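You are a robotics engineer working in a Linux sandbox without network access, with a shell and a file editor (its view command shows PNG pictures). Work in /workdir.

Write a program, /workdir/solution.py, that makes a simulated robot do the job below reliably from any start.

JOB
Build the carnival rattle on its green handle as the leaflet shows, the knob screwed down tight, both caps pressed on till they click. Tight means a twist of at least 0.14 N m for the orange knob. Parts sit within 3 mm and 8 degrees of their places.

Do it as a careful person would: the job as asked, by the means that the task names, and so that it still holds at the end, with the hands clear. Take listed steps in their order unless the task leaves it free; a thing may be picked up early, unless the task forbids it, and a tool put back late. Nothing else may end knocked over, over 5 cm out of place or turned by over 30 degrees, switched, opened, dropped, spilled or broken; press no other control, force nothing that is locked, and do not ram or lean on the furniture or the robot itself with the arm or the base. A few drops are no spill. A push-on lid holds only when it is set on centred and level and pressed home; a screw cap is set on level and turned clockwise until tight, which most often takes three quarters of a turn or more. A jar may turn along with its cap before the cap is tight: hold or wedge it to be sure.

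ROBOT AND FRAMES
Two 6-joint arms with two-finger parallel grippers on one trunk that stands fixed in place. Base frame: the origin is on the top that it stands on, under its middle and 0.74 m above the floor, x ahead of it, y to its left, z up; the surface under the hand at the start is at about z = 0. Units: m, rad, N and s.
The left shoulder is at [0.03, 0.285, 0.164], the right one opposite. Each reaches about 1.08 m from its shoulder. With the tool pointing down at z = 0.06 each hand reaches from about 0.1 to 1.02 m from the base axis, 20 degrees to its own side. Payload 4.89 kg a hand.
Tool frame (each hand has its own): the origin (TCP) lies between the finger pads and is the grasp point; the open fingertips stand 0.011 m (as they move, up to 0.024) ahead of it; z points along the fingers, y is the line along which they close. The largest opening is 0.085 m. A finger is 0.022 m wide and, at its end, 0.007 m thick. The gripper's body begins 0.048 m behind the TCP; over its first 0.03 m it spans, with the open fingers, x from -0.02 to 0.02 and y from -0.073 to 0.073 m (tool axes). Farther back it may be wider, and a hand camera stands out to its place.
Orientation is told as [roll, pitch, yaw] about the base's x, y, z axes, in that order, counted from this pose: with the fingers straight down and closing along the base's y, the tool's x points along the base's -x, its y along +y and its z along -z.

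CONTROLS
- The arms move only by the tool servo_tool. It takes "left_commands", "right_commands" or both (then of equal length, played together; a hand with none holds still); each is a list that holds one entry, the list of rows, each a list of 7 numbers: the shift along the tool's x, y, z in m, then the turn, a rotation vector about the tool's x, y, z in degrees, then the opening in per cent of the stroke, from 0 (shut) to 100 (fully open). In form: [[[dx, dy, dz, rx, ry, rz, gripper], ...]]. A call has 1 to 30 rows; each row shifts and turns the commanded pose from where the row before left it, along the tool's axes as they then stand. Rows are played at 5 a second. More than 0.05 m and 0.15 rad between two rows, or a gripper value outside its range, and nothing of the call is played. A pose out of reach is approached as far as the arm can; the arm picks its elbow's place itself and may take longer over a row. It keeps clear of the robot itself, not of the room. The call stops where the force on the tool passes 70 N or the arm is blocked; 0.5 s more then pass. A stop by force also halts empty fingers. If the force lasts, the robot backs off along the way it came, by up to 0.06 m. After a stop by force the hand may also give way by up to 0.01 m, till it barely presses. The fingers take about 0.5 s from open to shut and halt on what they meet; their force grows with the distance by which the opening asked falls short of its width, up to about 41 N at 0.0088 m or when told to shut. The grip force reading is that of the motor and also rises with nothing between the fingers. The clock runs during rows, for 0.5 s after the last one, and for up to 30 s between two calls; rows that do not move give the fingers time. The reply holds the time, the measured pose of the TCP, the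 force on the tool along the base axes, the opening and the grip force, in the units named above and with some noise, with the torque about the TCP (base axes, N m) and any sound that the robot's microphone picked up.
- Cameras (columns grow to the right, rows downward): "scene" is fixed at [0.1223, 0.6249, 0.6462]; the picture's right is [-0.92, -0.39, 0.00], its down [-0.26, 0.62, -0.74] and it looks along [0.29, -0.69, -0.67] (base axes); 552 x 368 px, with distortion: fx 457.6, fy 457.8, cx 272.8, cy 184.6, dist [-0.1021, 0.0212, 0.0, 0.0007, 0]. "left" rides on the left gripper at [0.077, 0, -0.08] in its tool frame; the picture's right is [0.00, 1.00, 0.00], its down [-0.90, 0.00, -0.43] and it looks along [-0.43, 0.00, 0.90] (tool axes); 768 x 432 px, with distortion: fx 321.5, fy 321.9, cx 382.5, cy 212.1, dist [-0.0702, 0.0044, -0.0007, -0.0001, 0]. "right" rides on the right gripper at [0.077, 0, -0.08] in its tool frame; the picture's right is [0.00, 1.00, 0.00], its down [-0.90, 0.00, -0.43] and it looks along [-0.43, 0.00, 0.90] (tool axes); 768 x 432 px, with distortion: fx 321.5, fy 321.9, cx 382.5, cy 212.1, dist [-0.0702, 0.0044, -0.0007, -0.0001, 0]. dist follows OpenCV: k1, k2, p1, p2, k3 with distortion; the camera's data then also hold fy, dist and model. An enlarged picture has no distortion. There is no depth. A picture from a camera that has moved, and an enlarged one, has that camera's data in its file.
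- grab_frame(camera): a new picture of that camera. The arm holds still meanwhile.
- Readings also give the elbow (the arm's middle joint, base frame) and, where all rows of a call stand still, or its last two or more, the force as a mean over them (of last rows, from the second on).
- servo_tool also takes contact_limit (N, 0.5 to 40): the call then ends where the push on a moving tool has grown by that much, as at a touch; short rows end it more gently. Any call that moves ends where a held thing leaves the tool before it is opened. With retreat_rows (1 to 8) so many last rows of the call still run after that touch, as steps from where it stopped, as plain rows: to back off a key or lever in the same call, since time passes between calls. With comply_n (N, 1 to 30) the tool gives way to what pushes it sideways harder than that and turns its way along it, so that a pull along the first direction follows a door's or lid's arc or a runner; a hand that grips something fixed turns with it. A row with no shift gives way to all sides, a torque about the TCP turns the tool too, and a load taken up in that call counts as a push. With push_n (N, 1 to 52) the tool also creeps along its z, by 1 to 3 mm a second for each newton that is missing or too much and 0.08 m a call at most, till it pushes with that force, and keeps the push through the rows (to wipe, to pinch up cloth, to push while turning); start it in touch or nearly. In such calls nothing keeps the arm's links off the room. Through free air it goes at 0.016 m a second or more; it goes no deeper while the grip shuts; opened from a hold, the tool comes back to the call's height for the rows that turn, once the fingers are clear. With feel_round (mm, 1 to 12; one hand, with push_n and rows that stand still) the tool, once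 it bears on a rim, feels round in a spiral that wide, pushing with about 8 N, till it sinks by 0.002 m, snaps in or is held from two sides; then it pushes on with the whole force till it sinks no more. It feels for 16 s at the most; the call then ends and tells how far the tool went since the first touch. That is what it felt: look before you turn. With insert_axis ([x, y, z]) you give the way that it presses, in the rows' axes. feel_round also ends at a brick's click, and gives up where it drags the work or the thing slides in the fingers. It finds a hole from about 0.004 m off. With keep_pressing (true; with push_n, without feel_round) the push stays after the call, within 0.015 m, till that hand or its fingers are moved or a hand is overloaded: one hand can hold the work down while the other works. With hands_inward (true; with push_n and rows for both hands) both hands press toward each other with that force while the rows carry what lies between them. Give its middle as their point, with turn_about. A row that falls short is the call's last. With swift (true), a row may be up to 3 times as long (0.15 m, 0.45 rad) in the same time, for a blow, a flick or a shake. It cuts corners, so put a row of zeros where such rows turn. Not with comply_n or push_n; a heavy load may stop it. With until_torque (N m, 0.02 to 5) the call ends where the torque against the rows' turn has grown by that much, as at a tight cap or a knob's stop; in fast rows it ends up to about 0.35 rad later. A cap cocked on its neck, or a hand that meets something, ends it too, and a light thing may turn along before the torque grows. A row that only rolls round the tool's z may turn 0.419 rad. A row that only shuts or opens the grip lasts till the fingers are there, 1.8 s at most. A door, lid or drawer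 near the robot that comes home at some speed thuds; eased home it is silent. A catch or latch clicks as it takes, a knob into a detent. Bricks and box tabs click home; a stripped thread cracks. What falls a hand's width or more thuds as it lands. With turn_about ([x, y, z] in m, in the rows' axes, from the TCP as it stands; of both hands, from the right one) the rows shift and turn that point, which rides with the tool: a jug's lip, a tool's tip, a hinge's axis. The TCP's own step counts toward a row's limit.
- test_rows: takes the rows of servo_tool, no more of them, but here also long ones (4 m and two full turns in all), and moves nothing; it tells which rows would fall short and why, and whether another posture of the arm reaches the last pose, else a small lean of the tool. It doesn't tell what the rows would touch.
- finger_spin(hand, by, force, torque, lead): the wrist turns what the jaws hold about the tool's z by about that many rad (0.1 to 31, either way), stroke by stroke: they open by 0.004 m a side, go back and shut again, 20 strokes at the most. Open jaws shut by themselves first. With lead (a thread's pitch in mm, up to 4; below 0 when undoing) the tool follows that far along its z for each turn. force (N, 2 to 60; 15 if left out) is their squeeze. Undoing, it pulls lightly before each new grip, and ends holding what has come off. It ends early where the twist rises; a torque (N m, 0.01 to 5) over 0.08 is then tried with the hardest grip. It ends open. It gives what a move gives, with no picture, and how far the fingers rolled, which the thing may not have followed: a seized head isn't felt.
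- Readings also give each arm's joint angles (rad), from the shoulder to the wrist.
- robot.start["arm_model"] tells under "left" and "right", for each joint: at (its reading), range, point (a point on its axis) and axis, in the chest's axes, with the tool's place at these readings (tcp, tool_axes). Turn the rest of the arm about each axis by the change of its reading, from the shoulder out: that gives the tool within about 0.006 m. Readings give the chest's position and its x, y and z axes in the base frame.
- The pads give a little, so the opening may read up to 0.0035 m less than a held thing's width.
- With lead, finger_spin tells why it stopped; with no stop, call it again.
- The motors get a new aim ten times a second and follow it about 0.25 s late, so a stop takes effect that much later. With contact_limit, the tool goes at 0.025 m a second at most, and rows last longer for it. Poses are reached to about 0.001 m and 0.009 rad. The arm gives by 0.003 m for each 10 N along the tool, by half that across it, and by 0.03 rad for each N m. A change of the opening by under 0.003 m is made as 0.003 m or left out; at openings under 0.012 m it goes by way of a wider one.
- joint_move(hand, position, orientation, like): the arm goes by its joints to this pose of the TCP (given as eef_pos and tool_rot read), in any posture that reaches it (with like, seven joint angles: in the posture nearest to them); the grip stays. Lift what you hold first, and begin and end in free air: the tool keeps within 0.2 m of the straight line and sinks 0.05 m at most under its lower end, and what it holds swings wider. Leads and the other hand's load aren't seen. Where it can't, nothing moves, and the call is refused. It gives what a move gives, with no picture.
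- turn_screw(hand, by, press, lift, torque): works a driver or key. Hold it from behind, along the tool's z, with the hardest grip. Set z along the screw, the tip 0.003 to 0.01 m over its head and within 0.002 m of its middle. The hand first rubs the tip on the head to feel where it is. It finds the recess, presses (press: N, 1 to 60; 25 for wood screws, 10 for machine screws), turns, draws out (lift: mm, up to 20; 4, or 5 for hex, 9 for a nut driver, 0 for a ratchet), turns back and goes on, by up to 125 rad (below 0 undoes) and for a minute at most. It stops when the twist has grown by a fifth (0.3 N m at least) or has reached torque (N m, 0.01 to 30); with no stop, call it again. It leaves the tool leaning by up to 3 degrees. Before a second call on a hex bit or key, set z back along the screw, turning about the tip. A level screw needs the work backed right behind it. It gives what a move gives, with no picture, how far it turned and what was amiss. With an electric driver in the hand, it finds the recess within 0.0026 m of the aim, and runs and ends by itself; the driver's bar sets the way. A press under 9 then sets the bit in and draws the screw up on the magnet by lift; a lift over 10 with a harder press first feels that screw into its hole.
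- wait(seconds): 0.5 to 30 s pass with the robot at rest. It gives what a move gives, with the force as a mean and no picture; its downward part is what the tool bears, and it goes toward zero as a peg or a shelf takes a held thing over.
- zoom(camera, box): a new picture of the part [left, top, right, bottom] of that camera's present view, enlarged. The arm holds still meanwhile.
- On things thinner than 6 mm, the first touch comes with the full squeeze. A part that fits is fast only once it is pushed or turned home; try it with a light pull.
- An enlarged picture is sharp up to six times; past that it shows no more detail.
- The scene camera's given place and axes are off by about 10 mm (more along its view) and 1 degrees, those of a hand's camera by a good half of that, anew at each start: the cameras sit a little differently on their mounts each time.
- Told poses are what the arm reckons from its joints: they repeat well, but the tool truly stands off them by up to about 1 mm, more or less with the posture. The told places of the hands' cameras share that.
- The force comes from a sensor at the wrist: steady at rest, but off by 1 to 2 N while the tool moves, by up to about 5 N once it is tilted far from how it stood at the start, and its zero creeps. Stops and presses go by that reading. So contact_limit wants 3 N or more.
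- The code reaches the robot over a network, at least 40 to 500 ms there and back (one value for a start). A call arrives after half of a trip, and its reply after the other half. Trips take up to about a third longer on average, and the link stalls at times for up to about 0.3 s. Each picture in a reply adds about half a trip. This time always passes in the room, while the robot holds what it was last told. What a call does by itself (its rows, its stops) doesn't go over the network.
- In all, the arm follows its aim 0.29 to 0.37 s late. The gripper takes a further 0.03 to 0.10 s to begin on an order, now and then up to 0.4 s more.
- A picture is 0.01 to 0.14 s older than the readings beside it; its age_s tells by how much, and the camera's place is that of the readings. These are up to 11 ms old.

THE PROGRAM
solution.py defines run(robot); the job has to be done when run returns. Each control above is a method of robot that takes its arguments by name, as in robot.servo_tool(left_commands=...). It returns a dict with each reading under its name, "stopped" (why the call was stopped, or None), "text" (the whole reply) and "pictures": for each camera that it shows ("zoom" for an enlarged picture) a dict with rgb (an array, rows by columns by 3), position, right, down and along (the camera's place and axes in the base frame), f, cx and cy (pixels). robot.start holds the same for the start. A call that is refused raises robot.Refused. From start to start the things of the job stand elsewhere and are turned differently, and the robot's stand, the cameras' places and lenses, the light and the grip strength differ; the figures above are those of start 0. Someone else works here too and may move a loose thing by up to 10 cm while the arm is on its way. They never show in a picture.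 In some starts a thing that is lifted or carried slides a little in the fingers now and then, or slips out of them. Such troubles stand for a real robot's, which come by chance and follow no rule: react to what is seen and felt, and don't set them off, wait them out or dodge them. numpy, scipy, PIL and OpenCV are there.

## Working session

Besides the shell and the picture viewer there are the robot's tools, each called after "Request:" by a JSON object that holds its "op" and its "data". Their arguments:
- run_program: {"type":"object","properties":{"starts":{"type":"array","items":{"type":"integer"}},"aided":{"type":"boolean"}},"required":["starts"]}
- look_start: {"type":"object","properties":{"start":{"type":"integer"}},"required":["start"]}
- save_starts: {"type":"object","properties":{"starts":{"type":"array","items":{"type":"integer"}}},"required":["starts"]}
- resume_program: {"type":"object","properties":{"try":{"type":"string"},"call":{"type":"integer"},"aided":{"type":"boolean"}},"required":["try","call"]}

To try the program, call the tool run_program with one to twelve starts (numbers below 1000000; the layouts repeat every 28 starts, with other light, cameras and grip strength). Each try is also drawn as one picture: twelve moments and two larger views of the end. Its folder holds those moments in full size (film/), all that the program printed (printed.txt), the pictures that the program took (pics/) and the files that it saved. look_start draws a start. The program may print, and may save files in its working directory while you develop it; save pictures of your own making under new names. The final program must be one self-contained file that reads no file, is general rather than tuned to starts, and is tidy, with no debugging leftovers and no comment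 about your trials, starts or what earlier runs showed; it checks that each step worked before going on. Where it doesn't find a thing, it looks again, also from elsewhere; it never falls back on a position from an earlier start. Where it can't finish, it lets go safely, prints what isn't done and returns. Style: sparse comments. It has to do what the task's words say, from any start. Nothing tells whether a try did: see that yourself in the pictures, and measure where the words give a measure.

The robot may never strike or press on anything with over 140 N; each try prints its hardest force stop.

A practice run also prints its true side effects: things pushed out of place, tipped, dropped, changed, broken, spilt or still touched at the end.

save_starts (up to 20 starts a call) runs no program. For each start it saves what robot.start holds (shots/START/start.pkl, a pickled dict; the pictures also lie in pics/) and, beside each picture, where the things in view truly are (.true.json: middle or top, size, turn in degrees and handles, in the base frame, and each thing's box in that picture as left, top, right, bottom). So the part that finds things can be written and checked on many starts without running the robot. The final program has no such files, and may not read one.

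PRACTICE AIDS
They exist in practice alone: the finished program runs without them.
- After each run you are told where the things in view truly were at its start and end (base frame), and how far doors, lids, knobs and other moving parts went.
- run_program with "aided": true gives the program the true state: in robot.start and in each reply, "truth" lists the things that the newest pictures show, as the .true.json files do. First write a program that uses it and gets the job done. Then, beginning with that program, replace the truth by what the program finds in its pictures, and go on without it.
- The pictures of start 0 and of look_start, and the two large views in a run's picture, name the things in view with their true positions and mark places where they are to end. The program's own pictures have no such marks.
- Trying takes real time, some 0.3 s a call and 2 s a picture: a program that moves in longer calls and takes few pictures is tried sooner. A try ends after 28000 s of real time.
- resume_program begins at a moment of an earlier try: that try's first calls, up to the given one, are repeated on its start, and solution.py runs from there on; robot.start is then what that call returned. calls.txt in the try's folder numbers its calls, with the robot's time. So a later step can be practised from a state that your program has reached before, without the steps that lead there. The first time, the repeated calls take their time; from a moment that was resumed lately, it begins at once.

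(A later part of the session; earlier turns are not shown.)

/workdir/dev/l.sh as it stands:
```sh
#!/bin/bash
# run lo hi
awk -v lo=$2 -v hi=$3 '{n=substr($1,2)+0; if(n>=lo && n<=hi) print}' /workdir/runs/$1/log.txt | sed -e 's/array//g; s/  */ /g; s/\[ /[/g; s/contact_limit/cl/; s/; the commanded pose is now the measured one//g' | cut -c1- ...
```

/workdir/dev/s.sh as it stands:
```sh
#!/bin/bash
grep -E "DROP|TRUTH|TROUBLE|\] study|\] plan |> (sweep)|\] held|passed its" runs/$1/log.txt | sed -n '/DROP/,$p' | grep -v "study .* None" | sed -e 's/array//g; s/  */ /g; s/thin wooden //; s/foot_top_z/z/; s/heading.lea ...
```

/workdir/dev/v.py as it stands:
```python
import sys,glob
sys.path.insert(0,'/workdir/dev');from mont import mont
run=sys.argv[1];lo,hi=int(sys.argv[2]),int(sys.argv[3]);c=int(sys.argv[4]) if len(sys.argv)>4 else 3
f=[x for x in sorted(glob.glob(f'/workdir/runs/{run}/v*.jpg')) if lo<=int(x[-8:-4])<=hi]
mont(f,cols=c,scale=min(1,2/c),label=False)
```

Request:
{"op": "run_program", "data": {"starts": [9,10,11,12,13,14], "aided": true}}

```text
start 9: the program ran to its end; ended at 956 s after 516 calls; force stops 0; side effects: none; picture: runs/027_start9/film.png
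truly, at the start (base frame, m): blue side plate middle [0.418, 0.172, 0.04], turned -90.0 degrees; yellow cog middle [0.268, -0.022, 0.023], turned -46.0 degrees; purple slotted block middle [0.331, 0.243, 0.023], turned 159.0 degrees; thin wooden tongue middle [0.418, -0.02, 0.026], turned -90.0 degrees; red checked side plate middle [0.418, -0.208, 0.022], turned -90.0 degrees; white washer middle [0.348, -0.155, 0.021], turned -90.0 degrees; orange knob middle [0.339, -0.015, 0.02], turned 139.0 degrees; pink cap middle [0.365, -0.124, 0.017], turned 166.0 degrees; pink cap middle [0.393, -0.035, 0.017], turned -147.0 degrees; rattle leaflet middle [0.616, -0.093, 0.133], turned -90.0 degrees; rattle work board middle [0.343, -0.02, 0.05], turned -90.0 degrees; rattle handle middle [0.288, 0.035, 0.082], turned -90.0 degrees
truly, at the end (base frame, m): blue side plate middle [0.443, -0.016, 0.036], turned -4.0 degrees; yellow cog middle [0.494, 0.022, 0.012], turned -97.0 degrees; purple slotted block middle [0.502, -0.019, 0.024], turned -4.0 degrees; thin wooden tongue middle [0.435, -0.019, 0.023], turned 90.0 degrees; red checked side plate middle [0.418, -0.208, 0.022], turned -90.0 degrees; white washer middle [0.348, -0.155, 0.021], turned -90.0 degrees; orange knob middle [0.339, -0.015, 0.02], turned 139.0 degrees; pink cap middle [0.365, -0.124, 0.017], turned 166.0 degrees; pink cap middle [0.387, -0.029, 0.017], turned -152.0 degrees; folded teal t-shirt middle [0.313, -0.555, 0.031], turned -89.0 degrees; folded teal t-shirt middle [0.323, -0.551, 0.01], turned -91.0 degrees; teal painting t-shirt middle [0.57, -0.514, 0.036], its own corners (two of the hem, then the upper outer ends) [[0.649, -0.51, 0.005], [0.577, -0.518, 0.005], [0.521, -0.416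, 0.005], [0.625, -0.591, 0.005]], the middle of its top edge [0.486, -0.491, 0.009], 20% lying open; red tape gun middle [0.187, -0.786, 0.029], turned 10.0 degrees; shirt basket middle [0.573, -0.505, 0.045], turned 90.0 degrees
dropped tongue at call 153 z 215
[154] Trying again: the tongue slipped out of the fingers
dropped tongue at call 200 z 258
[201] Trying again: the tongue slipped out of the fingers
dropped tongue at call 242 z 266
[243] Trying again: the tongue slipped out of the fingers
[301] Trying again: the place for the tongue is not seen as it should be
[304] Trying again: the place for the tongue is not seen as it should be
[307] Trying again: the place for the tongue is not seen as it should be
[310] Trying again: the place for the tongue is not seen as it should be
[382] Trying again: the place for the tongue is not seen as it should be
[385] Trying again: the place for the tongue is not seen as it should be
[388] Trying again: the place for the tongue is not seen as it should be
[391] Trying again: the place for the tongue is not seen as it should be
[452] Trying again: the place for the tongue is not seen as it should be
[455] Trying again: the place for the tongue is not seen as it should be
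[458] Trying again: the place for the tongue is not seen as it should be
[461] Trying again: the place for the tongue is not seen as it should be
[512] Trying again: the tongue is no longer where it was
[512] Giving up (too many tries). Not fitted: tongue, checked plate, washer, knob, first cap, second cap
[516] end 956 s, cpu 152

start 10: the program ran to its end; ended at 2033 s after 1091 calls; force stops 0; side effects: none; picture: runs/027_start10/film.png
truly, at the start (base frame, m): blue side plate middle [0.418, 0.172, 0.04], turned -90.0 degrees; yellow cog middle [0.254, 0.14, 0.023], turned 23.0 degrees; purple slotted block middle [0.243, 0.225, 0.023], turned 35.0 degrees; thin wooden tongue middle [0.418, -0.02, 0.026], turned -90.0 degrees; red checked side plate middle [0.418, -0.208, 0.022], turned -90.0 degrees; white washer middle [0.348, -0.155, 0.021], turned -90.0 degrees; orange knob middle [0.302, -0.138, 0.02], turned 174.0 degrees; pink cap middle [0.254, -0.119, 0.017], turned -54.0 degrees; pink cap middle [0.258, -0.156, 0.017], turned 35.0 degrees; rattle leaflet middle [0.628, -0.076, 0.133], turned -89.0 degrees; rattle handle middle [0.288, 0.035, 0.082], turned -90.0 degrees; rattle work board middle [0.343, -0.02, 0.05], turned -90.0 degrees; teal painting t-shirt middle [0.57, -0.514, 0.036], its own corners (two of the hem, then the upper outer ends) [[0.649, -0.51, 0.005], [0.577, -0.518, 0.005], [0.521, -0.416, 0.005], [0.625, -0.591, 0.005]], the middle of its top edge [0.486, -0.491, 0.009], 20% lying open; shirt basket middle [0.573, -0.505, 0.045], turned 90.0 degrees
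truly, at the end (base frame, m): blue side plate middle [0.284, -0.023, 0.119], turned -95.0 degrees; yellow cog middle [0.287, 0.035, 0.117], turned 0.0 degrees; purple slotted block middle [0.28, -0.083, 0.117], turned -95.0 degrees; thin wooden tongue middle [0.416, -0.02, 0.026], turned 90.0 degrees; red checked side plate middle [0.416, -0.208, 0.022], turned -90.0 degrees; white washer middle [0.336, -0.257, 0.013], turned -59.0 degrees; orange knob middle [0.319, 0.143, 0.02], turned -150.0 degrees; pink cap middle [0.298, -0.205, 0.017], turned -55.0 degrees; pink cap middle [0.256, -0.156, 0.017], turned 35.0 degrees; folded teal t-shirt middle [0.313, -0.555, 0.031], turned -89.0 degrees; folded teal t-shirt middle [0.323, -0.551, 0.01], turned -91.0 degrees; teal painting t-shirt middle [0.57, -0.514, 0.036], its own corners (two of the hem, then the upper outer ends) [[0.649, -0.51, 0.005], [0.577, -0.518, 0.005], [0.521, -0.416, 0.005], [0.625, -0.591, 0.005]], the middle of its top edge [0.486, -0.491, 0.009], 20% lying open; red tape gun middle [0.187, -0.786, 0.029], turned 10.0 degrees; shirt basket middle [0.573, -0.505, 0.045], turned 90.0 degrees
dropped tongue at call 158 z 216
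[159] Trying again: the tongue slipped out of the fingers
[176] Trying again: the tongue slipped out of the fingers
dropped tongue at call 201 z 215
[202] Trying again: the tongue slipped out of the fingers
[357] Trying again: there is no way to take the tongue
[501] Trying again: there is no way to take the tongue
[645] Trying again: there is no way to take the tongue
[789] Trying again: there is no way to take the tongue
[887] Trying again: the tongue slipped out of the fingers
dropped tongue at call 928 z 250
[929] Trying again: the tongue slipped out of the fingers
[974] Trying again: the left arm could not get there
[983] Trying again: the fingers met something beside the tongue
[1032] Trying again: the place for the tongue is not seen as it should be
[1035] Trying again: the place for the tongue is not seen as it should be
[1038] Trying again: the place for the tongue is not seen as it should be
[1041] Trying again: the place for the tongue is not seen as it should be
[1076] Trying again: the tongue did not go on
[1076] Giving up (too many tries). Not fitted: tongue, checked plate, washer, knob, first cap, second cap
[1091] end 2033 s, cpu 195

start 11: the program ran to its end; ended at 1824 s after 843 calls; force stops 0; side effects: none; picture: runs/027_start11/film.png
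truly, at the start (base frame, m): blue side plate middle [0.418, 0.172, 0.04], turned -90.0 degrees; yellow cog middle [0.262, 0.121, 0.023], turned 108.0 degrees; purple slotted block middle [0.315, 0.22, 0.023], turned 37.0 degrees; thin wooden tongue middle [0.418, -0.02, 0.026], turned -90.0 degrees; red checked side plate middle [0.418, -0.208, 0.022], turned -90.0 degrees; white washer middle [0.348, -0.155, 0.021], turned -90.0 degrees; orange knob middle [0.376, -0.047, 0.02], turned -104.0 degrees; pink cap middle [0.275, -0.109, 0.017], turned -119.0 degrees; pink cap middle [0.301, -0.159, 0.017], turned -177.0 degrees; rattle leaflet middle [0.604, 0.075, 0.133], turned -95.0 degrees; rattle handle middle [0.288, 0.035, 0.082], turned -90.0 degrees; rattle work board middle [0.343, -0.02, 0.05], turned -90.0 degrees
truly, at the end (base frame, m): blue side plate middle [0.288, -0.022, 0.117], turned -90.0 degrees; yellow cog middle [0.289, 0.035, 0.114], turned 90.0 degrees; purple slotted block middle [0.287, -0.082, 0.114], turned -91.0 degrees; thin wooden tongue middle [0.287, -0.033, 0.113], turned 90.0 degrees; red checked side plate middle [0.418, -0.208, 0.022], turned -90.0 degrees; white washer middle [0.348, -0.155, 0.021], turned -90.0 degrees; orange knob middle [0.338, -0.247, 0.02], turned 149.0 degrees; pink cap middle [0.279, -0.214, 0.017], turned -149.0 degrees; pink cap middle [0.299, -0.159, 0.017], turned -178.0 degrees; rattle work board middle [0.343, -0.02, 0.05], turned -90.0 degrees; rattle handle middle [0.288, 0.035, 0.082], turned -90.0 degrees; rattle leaflet middle [0.604, 0.075, 0.133], turned -95.0 degrees; folded teal t-shirt middle [0.313, -0.555, 0.031], turned -89.0 degrees; folded teal t-shirt middle [0.323, -0.551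, 0.01], turned -91.0 degrees; teal painting t-shirt middle [0.57, -0.514, 0.036], its own corners (two of the hem, then the upper outer ends) [[0.649, -0.51, 0.005], [0.577, -0.518, 0.005], [0.521, -0.416, 0.005], [0.625, -0.591, 0.005]], the middle of its top edge [0.486, -0.491, 0.009], 20% lying open; red tape gun middle [0.187, -0.786, 0.029], turned 10.0 degrees
dropped tongue at call 162 z 216
[163] Trying again: the tongue slipped out of the fingers
[233] Trying again: there is no way to take the tongue
[361] Trying again: the tongue was not found
[479] Trying again: the tongue was not found
dropped tongue at call 530 z 170
[531] Trying again: the tongue slipped out of the fingers
[681] Trying again: the fingers did not get the tongue
[707] Trying again: the tongue slipped out of the fingers
[736] Trying again: the fingers did not get the tongue
dropped tongue at call 779 z 261
[780] Trying again: the tongue slipped out of the fingers
[843] end 1824 s, cpu 523

start 12: the program ran to its end; ended at 4086 s after 1457 calls; force stops 0; side effects: none; picture: runs/027_start12/film.png
truly, at the start (base frame, m): blue side plate middle [0.418, 0.272, 0.04], turned -90.0 degrees; yellow cog middle [0.365, 0.118, 0.023], turned -2.0 degrees; purple slotted block middle [0.285, 0.354, 0.023], turned -107.0 degrees; thin wooden tongue middle [0.418, 0.08, 0.026], turned -90.0 degrees; red checked side plate middle [0.418, -0.108, 0.022], turned -90.0 degrees; white washer middle [0.348, -0.055, 0.021], turned -90.0 degrees; orange knob middle [0.332, 0.046, 0.02], turned -103.0 degrees; pink cap middle [0.301, 0.224, 0.017], turned 94.0 degrees; pink cap middle [0.253, 0.215, 0.017], turned 35.0 degrees; rattle handle middle [0.288, 0.135, 0.082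], turned -90.0 degrees; rattle work board middle [0.343, 0.08, 0.05], turned -90.0 degrees; rattle leaflet middle [0.599, 0.159, 0.133], turned -91.0 degrees
truly, at the end (base frame, m): blue side plate middle [0.288, 0.077, 0.117], turned -90.0 degrees; yellow cog middle [0.288, 0.135, 0.114], turned 89.0 degrees; purple slotted block middle [0.288, 0.017, 0.114], turned -90.0 degrees; thin wooden tongue middle [0.267, 0.173, 0.064], turned -81.0 degrees; red checked side plate middle [0.418, -0.108, 0.022], turned -90.0 degrees; white washer middle [0.317, -0.115, 0.013], turned -150.0 degrees; orange knob middle [0.332, 0.046, 0.02], turned -103.0 degrees; pink cap middle [0.301, 0.224, 0.017], turned 94.0 degrees; pink cap middle [0.253, 0.215, 0.017], turned 35.0 degrees; red tape gun middle [0.187, -0.686, 0.029], turned 10.0 degrees; carton leaflet middle [0.527, -0.97, 0.133], turned -90.0 degrees; folded teal t-shirt middle [0.313, -0.455, 0.031], turned -89.0 degrees; brown carton left top flap middle [0.278, -0.86, 0.008], turned to 0.0 degrees (shut 90.0, open 0.0); folded teal t-shirt middle [0.323, -0.451, 0.01], turned -91.0 degrees
truly, parts that move: brown carton left top flap turns from 90 (shut) to 0 (open) degrees: 0 at the start, 0 to 0 on the way, 0 at the end
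dropped tongue at call 128 z 215
[129] Trying again: the tongue slipped out of the fingers
[188] Trying again: the tongue is no longer where it was
[214] Trying again: the tongue is no longer where it was
[354] Trying again: there is no way to take the tongue
[455] Trying again: there is no way to take the tongue
[537] Trying again: there is no way to take the tongue
[631] Trying again: the tongue was not found
[712] Trying again: there is no way to take the tongue
[743] Trying again: there is no way to take the tongue
[864] Trying again: there is no way to take the tongue
[1111] Trying again: the tongue was not found
[1209] Trying again: the tongue was not found
[1253] Trying again: there is no way to take the tongue
[1315] Trying again: the fingers did not get the tongue
[1394] Trying again: there is no way to take the tongue
[1456] Trying again: there is no way to take the tongue
[1456] Giving up (too many tries). Not fitted: tongue, checked plate, washer, knob, first cap, second cap
[1457] end 4086 s, cpu 2293

start 13: the program ran to its end; ended at 791 s after 396 calls; force stops 0; side effects: none; picture: runs/027_start13/film.png
truly, at the start (base frame, m): blue side plate middle [0.418, 0.222, 0.04], turned -90.0 degrees; yellow cog middle [0.295, 0.168, 0.023], turned -132.0 degrees; purple slotted block middle [0.313, 0.294, 0.023], turned 109.0 degrees; thin wooden tongue middle [0.418, 0.03, 0.026], turned -90.0 degrees; red checked side plate middle [0.418, -0.158, 0.022], turned -90.0 degrees; white washer middle [0.348, -0.105, 0.021], turned -90.0 degrees; orange knob middle [0.273, 0.017, 0.02], turned -106.0 degrees; rattle leaflet middle [0.616, 0.066, 0.133], turned -89.0 degrees; rattle work board middle [0.343, 0.03, 0.05],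 turned -90.0 degrees; rattle handle middle [0.288, 0.085, 0.082], turned -90.0 degrees
truly, at the end (base frame, m): blue side plate middle [0.288, 0.027, 0.117], turned -90.0 degrees; yellow cog middle [0.288, 0.085, 0.114], turned -90.0 degrees; purple slotted block middle [0.288, -0.033, 0.114], turned -90.0 degrees; thin wooden tongue middle [0.288, 0.015, 0.113], turned 90.0 degrees; red checked side plate middle [0.418, -0.158, 0.022], turned -90.0 degrees; white washer middle [0.349, 0.185, 0.013], turned -150.0 degrees; orange knob middle [0.277, -0.153, 0.02], turned -91.0 degrees; pink cap middle [0.299, -0.215, 0.017], turned -90.0 degrees; pink cap middle [0.348, -0.175, 0.017], turned -110.0 degrees; rattle handle middle [0.288, 0.085, 0.082], turned -90.0 degrees; rattle work board middle [0.343, 0.03, 0.05], turned -90.0 degrees; rattle leaflet middle [0.616, 0.066, 0.133], turned -89.0 degrees; folded teal t-shirt middle [0.313, -0.505, 0.031], turned -89.0 degrees; red tape gun middle [0.187, -0.736, 0.029], turned 10.0 degrees; folded teal t-shirt middle [0.323, -0.501, 0.01], turned -91.0 degrees; teal painting t-shirt middle [0.57, -0.464, 0.036], its own corners (two of the hem, then the upper outer ends) [[0.649, -0.46, 0.005], [0.577, -0.468, 0.005], [0.521, -0.366, 0.005], [0.625, -0.541, 0.005]], the middle of its top edge [0.486, -0.441, 0.009], 20% lying open
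[85] Trying again: the second cap is no longer where it was
dropped tongue at call 213 z 214
[214] Trying again: the tongue slipped out of the fingers
dropped tongue at call 282 z 246
[283] Trying again: the tongue slipped out of the fingers
dropped tongue at call 341 z 277
[342] Trying again: the tongue slipped out of the fingers
[396] end 791 s, cpu 79

start 14: the program ran to its end; ended at 947 s after 539 calls; force stops 0; side effects: ra tongue is still touched; picture: runs/027_start14/film.png
truly, at the start (base frame, m): blue side plate middle [0.418, 0.172, 0.04], turned -90.0 degrees; yellow cog middle [0.258, 0.087, 0.023], turned -117.0 degrees; purple slotted block middle [0.236, 0.193, 0.023], turned 58.0 degrees; thin wooden tongue middle [0.418, -0.02, 0.026], turned -90.0 degrees; red checked side plate middle [0.418, -0.208, 0.022], turned -90.0 degrees; white washer middle [0.348, -0.155, 0.021], turned -90.0 degrees; orange knob middle [0.378, -0.054, 0.02], turned 4.0 degrees; pink cap middle [0.333, 0.043, 0.017], turned -89.0 degrees; pink cap middle [0.264, -0.132, 0.017], turned -74.0 degrees; rattle leaflet middle [0.61, -0.009, 0.133], turned -83.0 degrees; teal painting t-shirt middle [0.57, -0.514, 0.036], its own corners (two of the hem, then the upper outer ends) [[0.649, -0.509, 0.005], [0.577, -0.518, 0.005], [0.521, -0.416, 0.005], [0.625, -0.591, 0.005]], the middle of its top edge [0.486, -0.491, 0.009], 20% lying open; shirt basket middle [0.573, -0.505, 0.045], turned 90.0 degrees; rattle handle middle [0.288, 0.035, 0.082], turned -90.0 degrees
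truly, at the end (base frame, m): blue side plate middle [0.288, -0.024, 0.117], turned -90.0 degrees; yellow cog middle [0.288, 0.035, 0.114], turned -90.0 degrees; purple slotted block middle [0.288, -0.083, 0.114], turned -90.0 degrees; thin wooden tongue middle [0.396, -0.025, 0.27], turned 52.0 degrees; red checked side plate middle [0.418, -0.208, 0.022], turned -90.0 degrees; white washer middle [0.348, -0.155, 0.021], turned -90.0 degrees; orange knob middle [0.377, -0.07, 0.02], turned 16.0 degrees; pink cap middle [0.388, 0.117, 0.017], turned -41.0 degrees; pink cap middle [0.279, -0.195, 0.017], turned -74.0 degrees; rattle handle middle [0.288, 0.035, 0.082], turned -90.0 degrees; rattle work board middle [0.343, -0.02, 0.05], turned -90.0 degrees; rattle leaflet middle [0.61, -0.009, 0.133], turned -83.0 degrees
[73] Trying again: the second cap slipped out of the fingers
[182] Trying again: the tongue slipped out of the fingers
dropped tongue at call 207 z 215
[208] Trying again: the tongue slipped out of the fingers
[238] Trying again: the fingers did not get the tongue
dropped tongue at call 283 z 273
[284] Trying again: the tongue slipped out of the fingers
[338] Trying again: the fingers met something beside the tongue
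[351] Trying again: the fingers met something beside the tongue
[402] Trying again: the fingers met something beside the tongue
[408] Trying again: the left arm could not get there
[422] Trying again: the fingers met something beside the tongue
[438] Trying again: the right arm could not get there
[478] Trying again: the right arm could not get there
[489] Trying again: the right arm could not get there
[498] Trying again: the right arm could not get there
[507] Trying again: the right arm could not get there
[516] Trying again: the right arm could not get there
[527] Trying again: the right arm could not get there
[527] Giving up (too many tries). Not fitted: tongue, checked plate, washer, knob, first cap, second cap
[531] Trying again: the right arm could not get there
[535] Trying again: the right arm could not get there
[539] Trying again: the right arm could not get there
[539] end 947 s, cpu 123
```

```bash
cd /workdir; dev/s.sh 027_start9 | sed -n '1,40p' | grep -v TRUTH | tail -24; dev/l.sh 027_start9 244 303 170 | grep -v "test_rows" | tail -42 | sed -e 's/ M \[[^]]*\]//'
```

```text
[242 462s] DROP tongue [ 41.82 83.84 265.91]
[243 463s] TROUBLE the tongue slipped out of the fingers
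[277 533s] study tongue (([91.17, 84.59, 22.03]), ([ 0.1, 0. , 97.1]), 0)
[290 558s] plan right cost 1.75  [(7, 21), (90, 21)] tilt 0 bite 18.5 open 10
[301 584s] TROUBLE the place for the tongue is not seen as it should be
[302 584s] plan right cost 0.83  [(90, 21)] tilt 0 bite 1000.0 open -3
[304 585s] TROUBLE the place for the tongue is not seen as it should be
[305 585s] plan right cost 0.83  [(90, 21)] tilt 0 bite 1000.0 open -3
[307 587s] TROUBLE the place for the tongue is not seen as it should be
[308 587s] plan right cost 0.83  [(90, 21)] tilt 0 bite 1000.0 open -3
[310 589s] TROUBLE the place for the tongue is not seen as it should be
[311 589s] plan right cost 0.17  [(90, 21)] tilt 0 bite 1000.0 open -3
[313 591s] held [-11.16 0.17 15.09] axis [19.79 0.11]
[330 617s] study tongue (([ 54.04, 146.81, 24.25]), ([ 0.4, 136.7, 117. ]), 81)
[356 661s] plan right cost 3.63  [(90, 9), (0, 45)] tilt 45 bite 5.5 open 10
[369 692s] held [20.7 0.14 21.2 ] axis [ 0.23 -57.29]
[380 714s] plan left cost 0.37  [(-89, 0)] tilt 0 bite 1000.0 open -3
[382 718s] TROUBLE the place for the tongue is not seen as it should be
[383 718s] plan left cost 0.37  [(-89, 0)] tilt 0 bite 1000.0 open -3
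[385 720s] TROUBLE the place for the tongue is not seen as it should be
[386 720s] plan left cost 0.37  [(-89, 0)] tilt 0 bite 1000.0 open -3
[388 721s] TROUBLE the place for the tongue is not seen as it should be
[389 721s] plan left cost 0.37  [(-89, 0)] tilt 0 bite 1000.0 open -3
[391 723s] TROUBLE the place for the tongue is not seen as it should be
[274 531s] servo r 6 p [417.8 14.2 223.7] r [0. 21.9 0. ] F [-0.7 -0.7 -0.2] w 0.0851 
[276 533s] servo r 5 p [466.7 -106.5 225. ] r [-0.2 22.1 -0.2] F [-1.1 -0.3 -0.2] w 0.0851 
[277 533s] fit 275 scan/study:tongue 0.85 297 (([91.06, 84.79, 21.69]), ([0.34, 0.07, 97.12]))
[277 533s] fit 277 scan/study:tongue 0.85 297 (([91.06, 84.79, 21.69]), ([0.34, 0.07, 97.12]))
[277 533s] study tongue (([91.17, 84.59, 22.03]), ([0.1, 0. , 97.1]), 0)
[277 533s] >>> study:second cap
[278 537s] servo r 6 p [433.7 81.5 224.6] r [-0.3 22.1 -0.2] F [-0.9 -0.6 -0.2] w 0.0851 
[280 539s] servo r 6 p [433.3 -109.6 224.2] r [-0.2 22.1 -0.2] F [-1. -0.1 -0.2] w 0.0851 
[281 539s] fit 279 scan/study:second cap 0.0 0 (([72.34, 101.51, -8.58]), ([86.58, 86.53, 56.19]))
[281 539s] fit 281 scan/study:second cap 0.0 0 (([72.34, 101.51, -8.58]), ([86.58, 86.53, 56.19]))
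[281 539s] study second cap None
[282 545s] servo r 16 p [420.6 -680.4 378.4] r [0.3 -0.2 0.2] F [-0.6 0. 0.2] w 0.0851 
[283 549s] servo l 15 p [446.8 147.7 255. ] r [0.3 21.9 0.3] F [-0.7 0.4 -0.4] w 0.0851 
[285 551s] servo l 7 p [307.8 -43.1 253.3] r [0. 22. 0.] F [-0.3 0.6 0.3] w 0.0851 
[287 553s] servo l 6 p [467.7 -24.5 287. ] r [-0.1 22.1 0. ] F [-0.9 0.1 -0.2] w 0.0851 
[288 553s] >> plan:tongue
[289 558s] servo l 19 p [420.7 680. 381.2] r [-0.1 -0.1 -0.1] F [-0.2 -0.1 0. ] w 0.0851 
[290 558s] plan right cost 1.75 heading/lean [(7, 21), (90, 21)] tilt 0 bite 18.5 open 10
[290 558s] >> grasp:tongue
[291 564s] servo r 18 p [391.1 -53.2 198.7] r [0. 20.9 7.1] F [-0.9 -0.7 0. ] w 0.0133 
[292 569s] servo r 20 {'cl': 8} p [391.8 -52.8 105.3] r [0. 20.9 7.1] F [-0.8 -0.2 0.2] w 0.0133 
[293 572s] servo r 10 {'cl': 6} p [375.8 -55.4 63.6] r [0. 20.9 7.1] F [-0.8 -0.5 0.2] w 0.0133 
[293 572s] >>> glance:tongue
[294 572s] fit 294 grasp:tongue/glance:tongue 0.9 198 (([91.18, 84.05, 21.5 ]), ([-0.02, 0.1 , 97.14]))
[294 572s] glance tongue (([91.18, 84.05, 21.5 ]), ([-0. , 0.1, 97.1]), 0)
[295 574s] servo r 10 {'cl': 6} p [367.2 -56.3 39.9] r [0.1 20.9 7.1] F [-0.9 -0.7 1.7] w 0.0133 
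[296 576s] servo r 2 p [367.2 -56.3 40. ] r [0.1 20.9 7.1] F [-0.8 -0.6 1.7] w 0.003 
[297 577s] servo r 5 p [374.5 -55.9 58.2] r [0.1 20.9 7.1] F [-1.1 -0.7 -0.3] w 0.003 
[298 579s] servo r 4 p [391.8 -52.9 105.2] r [0.1 20.9 7.1] F [-1.2 -0.9 -0.7] w 0.003 
[299 580s] servo r 4 p [391.8 -52.8 214.5] r [0.1 21. 7.1] F [-1. -0.4 -0.4] w 0.003 
[299 580s] >> set_on:tongue
[299 580s] >>> sight_guide:tongue:block
[300 584s] servo r 14 p [308.7 -40. 214.3] r [0.2 21.1 90.7] F [-1.2 -0.2 0.1] w 0.003 
[301 584s] TROUBLE the place for the tongue is not seen as it should be
[301 584s] PRINT Trying again: the place for the tongue is not seen as it should be
[301 584s] fit 301 set_on:tongue/sight_guide:tongue:block 0.22 312 (([120.02, -0.24, 114.85]), ([0.04, -0.09, 0.28]))
[301 584s] > fit:tongue
[301 584s] >> plan:tongue
[302 584s] plan right cost 0.83 heading/lean [(90, 21)] tilt 0 bite 1000.0 open -3
[302 584s] >> set_on:tongue
[302 584s] >>> sight_guide:tongue:block
[303 585s] servo r 3 p [288.7 -40.6 214.2] r [0. 20.6 90.5] F [-1. -0.1 0.2] w 0.003 
```

```bash
cd /workdir && dev/s.sh 027_start9 | head -16; python3 dev/v.py 027_start9 203 245 4
```

```text
[153 270s] DROP tongue [ 88.25 -34.28 215.41]
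[154 272s] TROUBLE the tongue slipped out of the fingers
[156 275s] TRUTH tongue [100.35 -34.99 22.01] {'yaw': -89.0, 'tilt': 0, 'z': [0.011, 0.034]}
[171 305s] study tongue (([ 99.93, -35.19, 22.05]), ([ 0.1, 0.3, -179.2]), 0)
[174 315s] plan right cost 6.61  [(91, 21), (-42, 84)] tilt 84 bite 16.3 open 10
[187 347s] held [-52.17 -0.04 37.47] axis [-19.86 0.43]
[199 380s] plan left cost 0.45  [(-90, 0)] tilt 0 bite 1000.0 open -3
[200 382s] DROP tongue [ 41.69 39.24 257.81]
[201 384s] TROUBLE the tongue slipped out of the fingers
[203 386s] TRUTH tongue [78.38 24.02 13.01] {'yaw': -9.0, 'tilt': 90, 'z': [0.011, 0.014]}
[213 392s] study tongue (([78.36, 23.25, 12.57]), ([73.2, 62.8, 62.7]), 90)
[217 401s] plan right cost 4.67  [(171, 0), (0, 45)] tilt 45 bite 1.4 open 10
[230 433s] held [-50.79 0.02 21.64] axis [ 0.33 57.29]
[241 460s] plan left cost 0.44  [(-90, 0)] tilt 0 bite 1000.0 open -3
[242 462s] DROP tongue [ 41.82 83.84 265.91]
[243 463s] TROUBLE the tongue slipped out of the fingers
```

View /tmp/m.png

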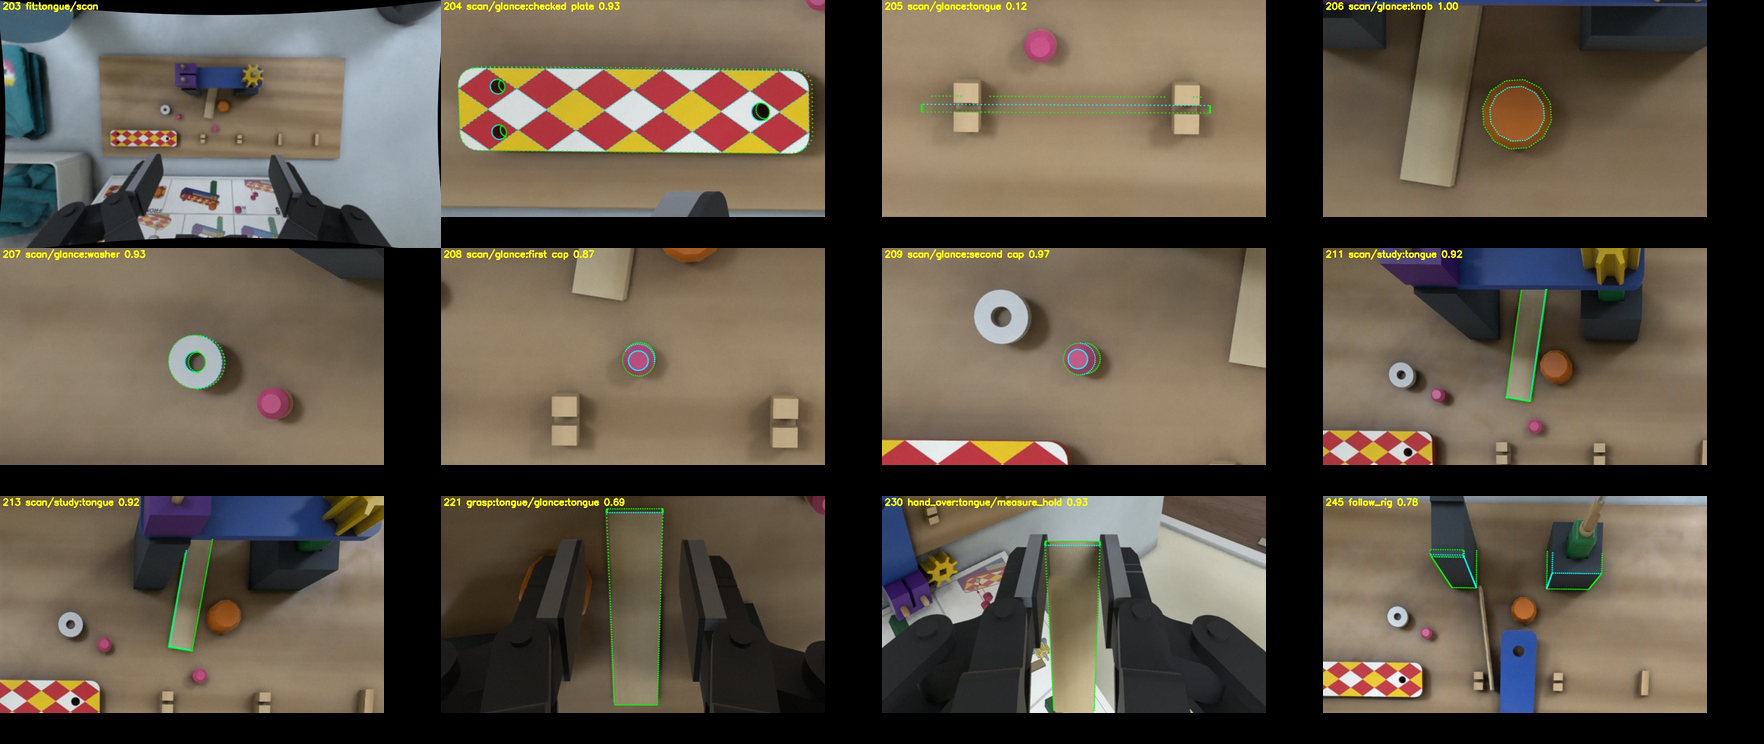

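```bash
cd /workdir && dev/s.sh 027_start10 110 | sed -n '1,34p'; echo; dev/s.sh 027_start14 110 | sed -n '1,44p'
```

```text
[158 292s] DROP tongue [ 79.24 75.75 215.47]
[159 294s] TROUBLE the tongue slipped out of the fingers
[161 297s] TRUTH tongue [ 53.39 128.52 25.77] {'yaw': -90.0, 'tilt': 7, 'z': [0.015, 0.038]}
[168 297s] plan left cost 0.39  [(-90, 0), (-89, 0)] tilt 0 bite 16.0 open 10
[176 318s] TROUBLE the tongue slipped out of the fingers
[181 326s] TRUTH tongue [ 53.39 127.52 25.77] {'yaw': -90.0, 'tilt': 7, 'z': [0.015, 0.038]}
[188 326s] plan left cost 0.44  [(-90, 0), (-89, 0)] tilt 0 bite 16.0 open 10
[201 354s] DROP tongue [ 58.13 0.21 214.57]
[202 355s] TROUBLE the tongue slipped out of the fingers
[206 360s] TRUTH tongue [84.07 39.87 12.76] {'yaw': -67.0, 'tilt': 90, 'z': [0.011, 0.014]}
[216 366s] study tongue (([84.7 , 40.2 , 12.63]), ([88.5, 18.9, 18.7]), 90)
[224 379s] plan right cost 1.08  [(0, 0), (30, 0)] tilt 0 bite 4.0 open 10
[237 407s] held [ 0.64 -0.03 20.95] axis [-0.23 -0.13]
[252 435s] plan right cost 1.05  [(69, 14), (105, 14)] tilt 0 bite 10.3 open 10
[264 463s] held [-1.62 -0.03 19.75] axis [-13.13 0.03]
[277 491s] >> sweep:tongue
[290 524s] TRUTH tongue [84.07 39.87 12.76] {'yaw': -67.0, 'tilt': 90, 'z': [0.011, 0.014]}
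[295 528s] study tongue (([83.58, 40.56, 12.63]), ([88.7, 18.6, 18.8]), 90)
[300 538s] >> sweep:tongue
[313 570s] TRUTH tongue [84.07 39.87 12.76] {'yaw': -67.0, 'tilt': 90, 'z': [0.011, 0.014]}
[318 574s] study tongue (([83.19, 39.69, 12.55]), ([ 24.1, -114.1, -114.2]), 90)
[323 584s] >> sweep:tongue
[336 617s] TRUTH tongue [84.07 39.87 12.76] {'yaw': -67.0, 'tilt': 90, 'z': [0.011, 0.014]}
[341 621s] study tongue (([83.34, 40.4 , 12.65]), ([88.7, 18.5, 18.7]), 90)
[346 632s] >> sweep:tongue
[357 662s] TROUBLE there is no way to take the tongue
[359 664s] TRUTH tongue [84.07 39.87 12.76] {'yaw': -67.0, 'tilt': 90, 'z': [0.011, 0.014]}
[370 670s] study tongue (([83.6 , 40.2 , 12.59]), ([88.6, 18.6, 18.7]), 90)
[375 680s] >> sweep:tongue
[388 711s] TRUTH tongue [84.07 39.87 12.76] {'yaw': -67.0, 'tilt': 90, 'z': [0.011, 0.014]}
[393 714s] study tongue (([83.16, 40.07, 12.64]), ([ 24.1, -114.2, -114.3]), 90)
[398 726s] >> sweep:tongue
[411 757s] TRUTH tongue [84.07 39.87 12.76] {'yaw': -67.0, 'tilt': 90, 'z': [0.011, 0.014]}
[416 761s] study tongue (([83.41, 40.35, 12.56]), ([ 24. , -114.3, -114.3]), 90)

[207 385s] DROP tongue [117.58 -36.04 215.39]
[208 386s] TROUBLE the tongue slipped out of the fingers
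[210 390s] TRUTH tongue [ 96.49 -7.33 128.99] {'yaw': -101.0, 'tilt': 90, 'z': [0.102, 0.156]}
[210 390s] TRUTH pink cap [-81.46 99.75 16.99] {'yaw': -41.0, 'tilt': 0, 'z': [0.011, 0.023]}
[210 390s] TRUTH pink cap [230.49 -9.4 16.99] {'yaw': -74.0, 'tilt': 0, 'z': [0.011, 0.023]}
[219 396s] study tongue (([ 98.62, -7.89, 131.15]), ([-15. , 110.1, 105.8]), 90)
[223 407s] study second cap (([-81.81, 99.46, 17. ]), ([-0., 0., 90.]), 0)
[227 415s] plan right cost 1.91  [(79, 21), (0, 45)] tilt 45 bite 6.4 open 10
[238 447s] TROUBLE the fingers did not get the tongue
[244 456s] TRUTH tongue [ 84.5 0.67 124.99] {'yaw': -98.0, 'tilt': 84, 'z': [0.102, 0.149]}
[244 456s] TRUTH pink cap [-81.46 99.75 16.99] {'yaw': -41.0, 'tilt': 0, 'z': [0.011, 0.023]}
[244 456s] TRUTH pink cap [230.49 -9.4 16.99] {'yaw': -74.0, 'tilt': 0, 'z': [0.011, 0.023]}
[253 461s] study tongue (([ 85.02, 0.86, 125.36]), ([ 81.4, -22. , 9. ]), 84)
[257 474s] study second cap (([-81.69, 99.42, 17.01]), ([-0., 0., 90.]), 0)
[260 482s] plan right cost 2.37  [(81, 16), (0, 45)] tilt 45 bite 6.4 open 10
[273 509s] held [46.1 0.23 13.3 ] axis [-0.41 57.29]
[282 530s] plan left cost 0.33  [(-90, 0)] tilt 0 bite 1000.0 open -3
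[283 531s] DROP tongue [ 38.13 66.89 273.09]
[284 533s] TROUBLE the tongue slipped out of the fingers
[286 535s] TRUTH tongue [18.54 93.7 12.99] {'yaw': 159.0, 'tilt': 90, 'z': [0.011, 0.014]}
[286 535s] TRUTH pink cap [-81.46 99.75 16.99] {'yaw': -41.0, 'tilt': 0, 'z': [0.011, 0.023]}
[286 535s] TRUTH pink cap [230.49 -9.4 16.99] {'yaw': -74.0, 'tilt': 0, 'z': [0.011, 0.023]}
[295 541s] study tongue (([18.09, 93.99, 12.66]), ([78. , 53.6, 53.8]), 90)
[299 547s] study second cap (([-81.84, 99.54, 17. ]), ([ 0., -0., 90.]), 0)
[301 553s] plan right cost 6.42  [(159, 6), (0, 45)] tilt 45 bite 1.3 open 10
[313 584s] held [24.38 -0.09 19.66] axis [-0.25 57.3 ]
[322 604s] plan left cost 2.71  [(0, 90)] tilt 90 bite 1000.0 open -3
[328 613s] held [-45.28 0.02 16.06] axis [ 1.4 -0.71]
[335 638s] TROUBLE the fingers met something beside the tongue
[339 645s] plan left cost 2.8  [(-1, 90)] tilt 90 bite 1000.0 open -3
[341 647s] held [-45.32 0.14 16.08] axis [ 1.49 -1.31]
[348 670s] TROUBLE the fingers met something beside the tongue
[352 678s] plan left cost 2.75  [(-1, 91)] tilt 89 bite 1000.0 open -3
[354 679s] held [-45.34 0.17 16.15] axis [ 1.39 -1.51]
[371 718s] plan right cost 4.98  [(0, 90)] tilt 90 bite 1000.0 open -3
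[373 719s] held [-12.51 0.68 16.3 ] axis [-1.6 1.26]
[390 760s] plan left cost 3.08  [(0, 90)] tilt 90 bite 1000.0 open -3
[392 762s] held [29.57 0.72 21.27] axis [ 3.85 -2.56]
[399 786s] TROUBLE the fingers met something beside the tongue
[410 795s] plan left cost 3.87  [(-3, 91)] tilt 89 bite 1000.0 open -3
[412 797s] held [29.92 0.83 23.53] axis [ 2. -2.68]
[419 820s] TROUBLE the fingers met something beside the tongue
[424 828s] plan left cost 3.42  [(-2, 91)] tilt 89 bite 1000.0 open -3
[426 829s] held [29.9 0.83 23.73] axis [ 2.19 -2.68]
```

```bash
cd /workdir && dev/l.sh 027_start10 277 288 150 | sed -e 's/ M \[[^]]*\]//'; echo; dev/l.sh 027_start14 313 335 150 | sed -e 's/ M \[[^]]*\]//'; python3 - <<'EOF'
import cv2,glob,numpy as np
fs=['runs/027_start10/v0290.jpg','runs/027_start10/v0295.jpg','runs/027_start14/v0313.jpg','runs/027_start14/v0328.jpg','runs/027_start14/v0075.jpg','runs/027_start14/v0076.jpg']
ims=[cv2.resize(cv2.imread(f),(560,320)) for f in fs if glob.glob(f)]
while len(ims)%3: ims.append(ims[0]*0)
cv2.imwrite('/tmp/m.png',np.vstack([np.hstack(ims[i:i+3]) for i in range(0,len(ims),3)]))
EOF
```

```text
[277 491s] servo r 2 p [419.7 -679.8 380.1] r [0. 0.1 0. ] F [-0.9 0.2 -0.7] w 0.0355 
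[277 491s] >> sweep:tongue
[278 493s] servo l 2 p [419.9 679.9 380.3] r [0.1 0.1 0. ] F [-0.3 0.4 0.2] w 0.0851 
[280 499s] servo r 16 p [269.6 -144.5 209.8] r [0. -18. 89.5] F [-0.6 0.2 0. ] w 0.0 
[281 504s] servo r 22 {'cl': 8} p [270.1 -144.2 106.2] r [0. -18. 89.4] F [-0.5 0.5 1.3] w 0.0 
[282 508s] servo r 15 {'cl': 6} p [270.8 -123.2 40.7] r [0. -18. 89.4] F [-0.4 0.4 0.5] w 0.0 
[283 510s] servo r 9 {'cl': 4} p [270.5 -123.2 37.2] r [0. -18. 89.4] F [-0.1 0.4 0.6] w 0.0 stopped in row 6 (right hand): the forc
[284 514s] servo r 16 {'cl': 4} p [322. -122.8 37. ] r [0. -18. 89.9] F [-1. 0.5 0.5] w 0.0 
[285 515s] servo r 2 p [317.9 -123. 39.2] r [0. -18. 89.9] F [-0.6 0.4 0. ] w 0.0 
[286 517s] servo r 6 p [317.7 -128.8 58.1] r [0. -18. 89.9] F [-0.7 0.8 -0.4] w 0.0 
[287 518s] servo r 4 p [316.8 -144.2 105.9] r [0. -18. 89.9] F [-0.7 0.5 0.1] w 0.0 
[288 520s] servo r 4 p [317. -144.3 211.5] r [0. -18. 89.9] F [-0.8 -0.3 -0.2] w 0.0 
[288 520s] >> scan

[313 584s] fit 313 hand_over:tongue/measure_hold 0.96 206 (([37.58, 90.7 , 272.1 ]), ([31.88, -36.71, -78.81]))
[313 584s] held [24.38 -0.09 19.66] axis [-0.25 57.3 ]
[313 584s] >>> grasp:tongue
[314 588s] servo l 17 p [334.2 56.2 338.3] r [-44.1 4.9 4.5] F [1.2 2.2 0. ] w 0.0207 
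[315 591s] servo l 10 {'cl': 6} p [334.1 26.3 308.1] r [-44.1 4.8 4.5] F [0.6 2.1 -0.2] w 0.0207 
[316 594s] servo l 10 {'cl': 6} p [334.4 7.8 289.7] r [-44.6 5. 4.5] F [1.4 2. 0.6] w 0.0207 
[317 595s] servo l 2 p [334.3 8. 289. ] r [-44.3 5.5 4.9] F [1.2 1.8 0.9] w 0.0027 
[318 597s] servo r 2 p [403.3 -16.4 285.8] r [45.2 -0.1 -0.4] F [-0.7 -1.1 1.5] w 0.0313 
[319 598s] servo r 5 p [402.9 -30.3 299.4] r [45.2 -0.2 -0.4] F [-0.9 -1.1 1.9] w 0.0313 
[320 600s] servo r 4 p [403. -65.7 335.1] r [45.2 -0.1 -0.4] F [-0.8 -0.2 0.6] w 0.0313 
[321 604s] servo r 17 p [421.4 -680. 380.8] r [0.2 0.2 0. ] F [0.6 0. 0.3] w 0.0313 
[321 604s] >> plan:tongue
[321 604s] >> hand_over:tongue
[321 604s] >>> plan:tongue
[322 604s] plan left cost 2.71 heading/lean [(0, 90)] tilt 90 bite 1000.0 open -3
[323 607s] servo l 7 p [333.1 17.8 269.1] r [-87.5 0.6 0.3] F [4. 3. -0.1] w 0.0027 
[324 607s] test_rows left hand would fall short: row 1 (row 1: the arm can't take that pose from this posture; short by 0.045 m and 0.733 rad; another
[325 607s] test_rows left hand would fall short: row 1, 4 (row 1: the arm can't take that pose from this posture; short by 0.139 m and 0.733 rad; anot
[327 613s] servo l 25 p [334.4 16.1 270.2] r [-88.3 -0.2 0. ] F [3.5 2.7 -0.3] w 0.0027 
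[327 613s] >>> measure_hold
[328 613s] fit 328 hand_over:tongue/measure_hold 0.91 91 (([31.07, 91.65, 270.48]), ([77.32, -53.45, -57.46]))
[328 613s] held [-45.28 0.02 16.06] axis [1.4 -0.71]
[328 613s] >>> grasp:tongue
[329 617s] servo r 9 p [395. -384.7 323. ] r [46.2 0.6 1.2] F [-0.3 -1.8 1.3] w 0.0211 
[330 624s] servo r 30 {'cl': 8} p [382.8 -239.5 294.5] r [69. 0.5 1.6] F [-1.5 -1.4 2.3] w 0.0207 
[331 630s] servo r 30 {'cl': 8} p [370.2 -94.6 266.3] r [91.6 0. 1.4] F [-1. -1.2 1.6] w 0.0207 
[332 632s] servo r 2 {'cl': 8} p [369.4 -89.2 265.9] r [92.4 0.2 1.4] F [-1.6 -2.2 2.6] w 0.0207 
[333 634s] servo r 10 {'cl': 6} p [368.7 -45.8 267.6] r [92.6 0. 1.5] F [-1. -2.1 3.2] w 0.0207 
[334 636s] servo r 4 p [367.9 -45.2 267.9] r [92.5 -0.4 1.6] F [-1.6 -1.3 3. ] w 0.0211 
[335 638s] servo r 10 {'cl': 6} p [368. -35.9 268.3] r [92.4 -0.4 1.8] F [-1.7 -2. 2.1] w 0.0207 
[335 638s] TROUBLE the fingers met something beside the tongue
```

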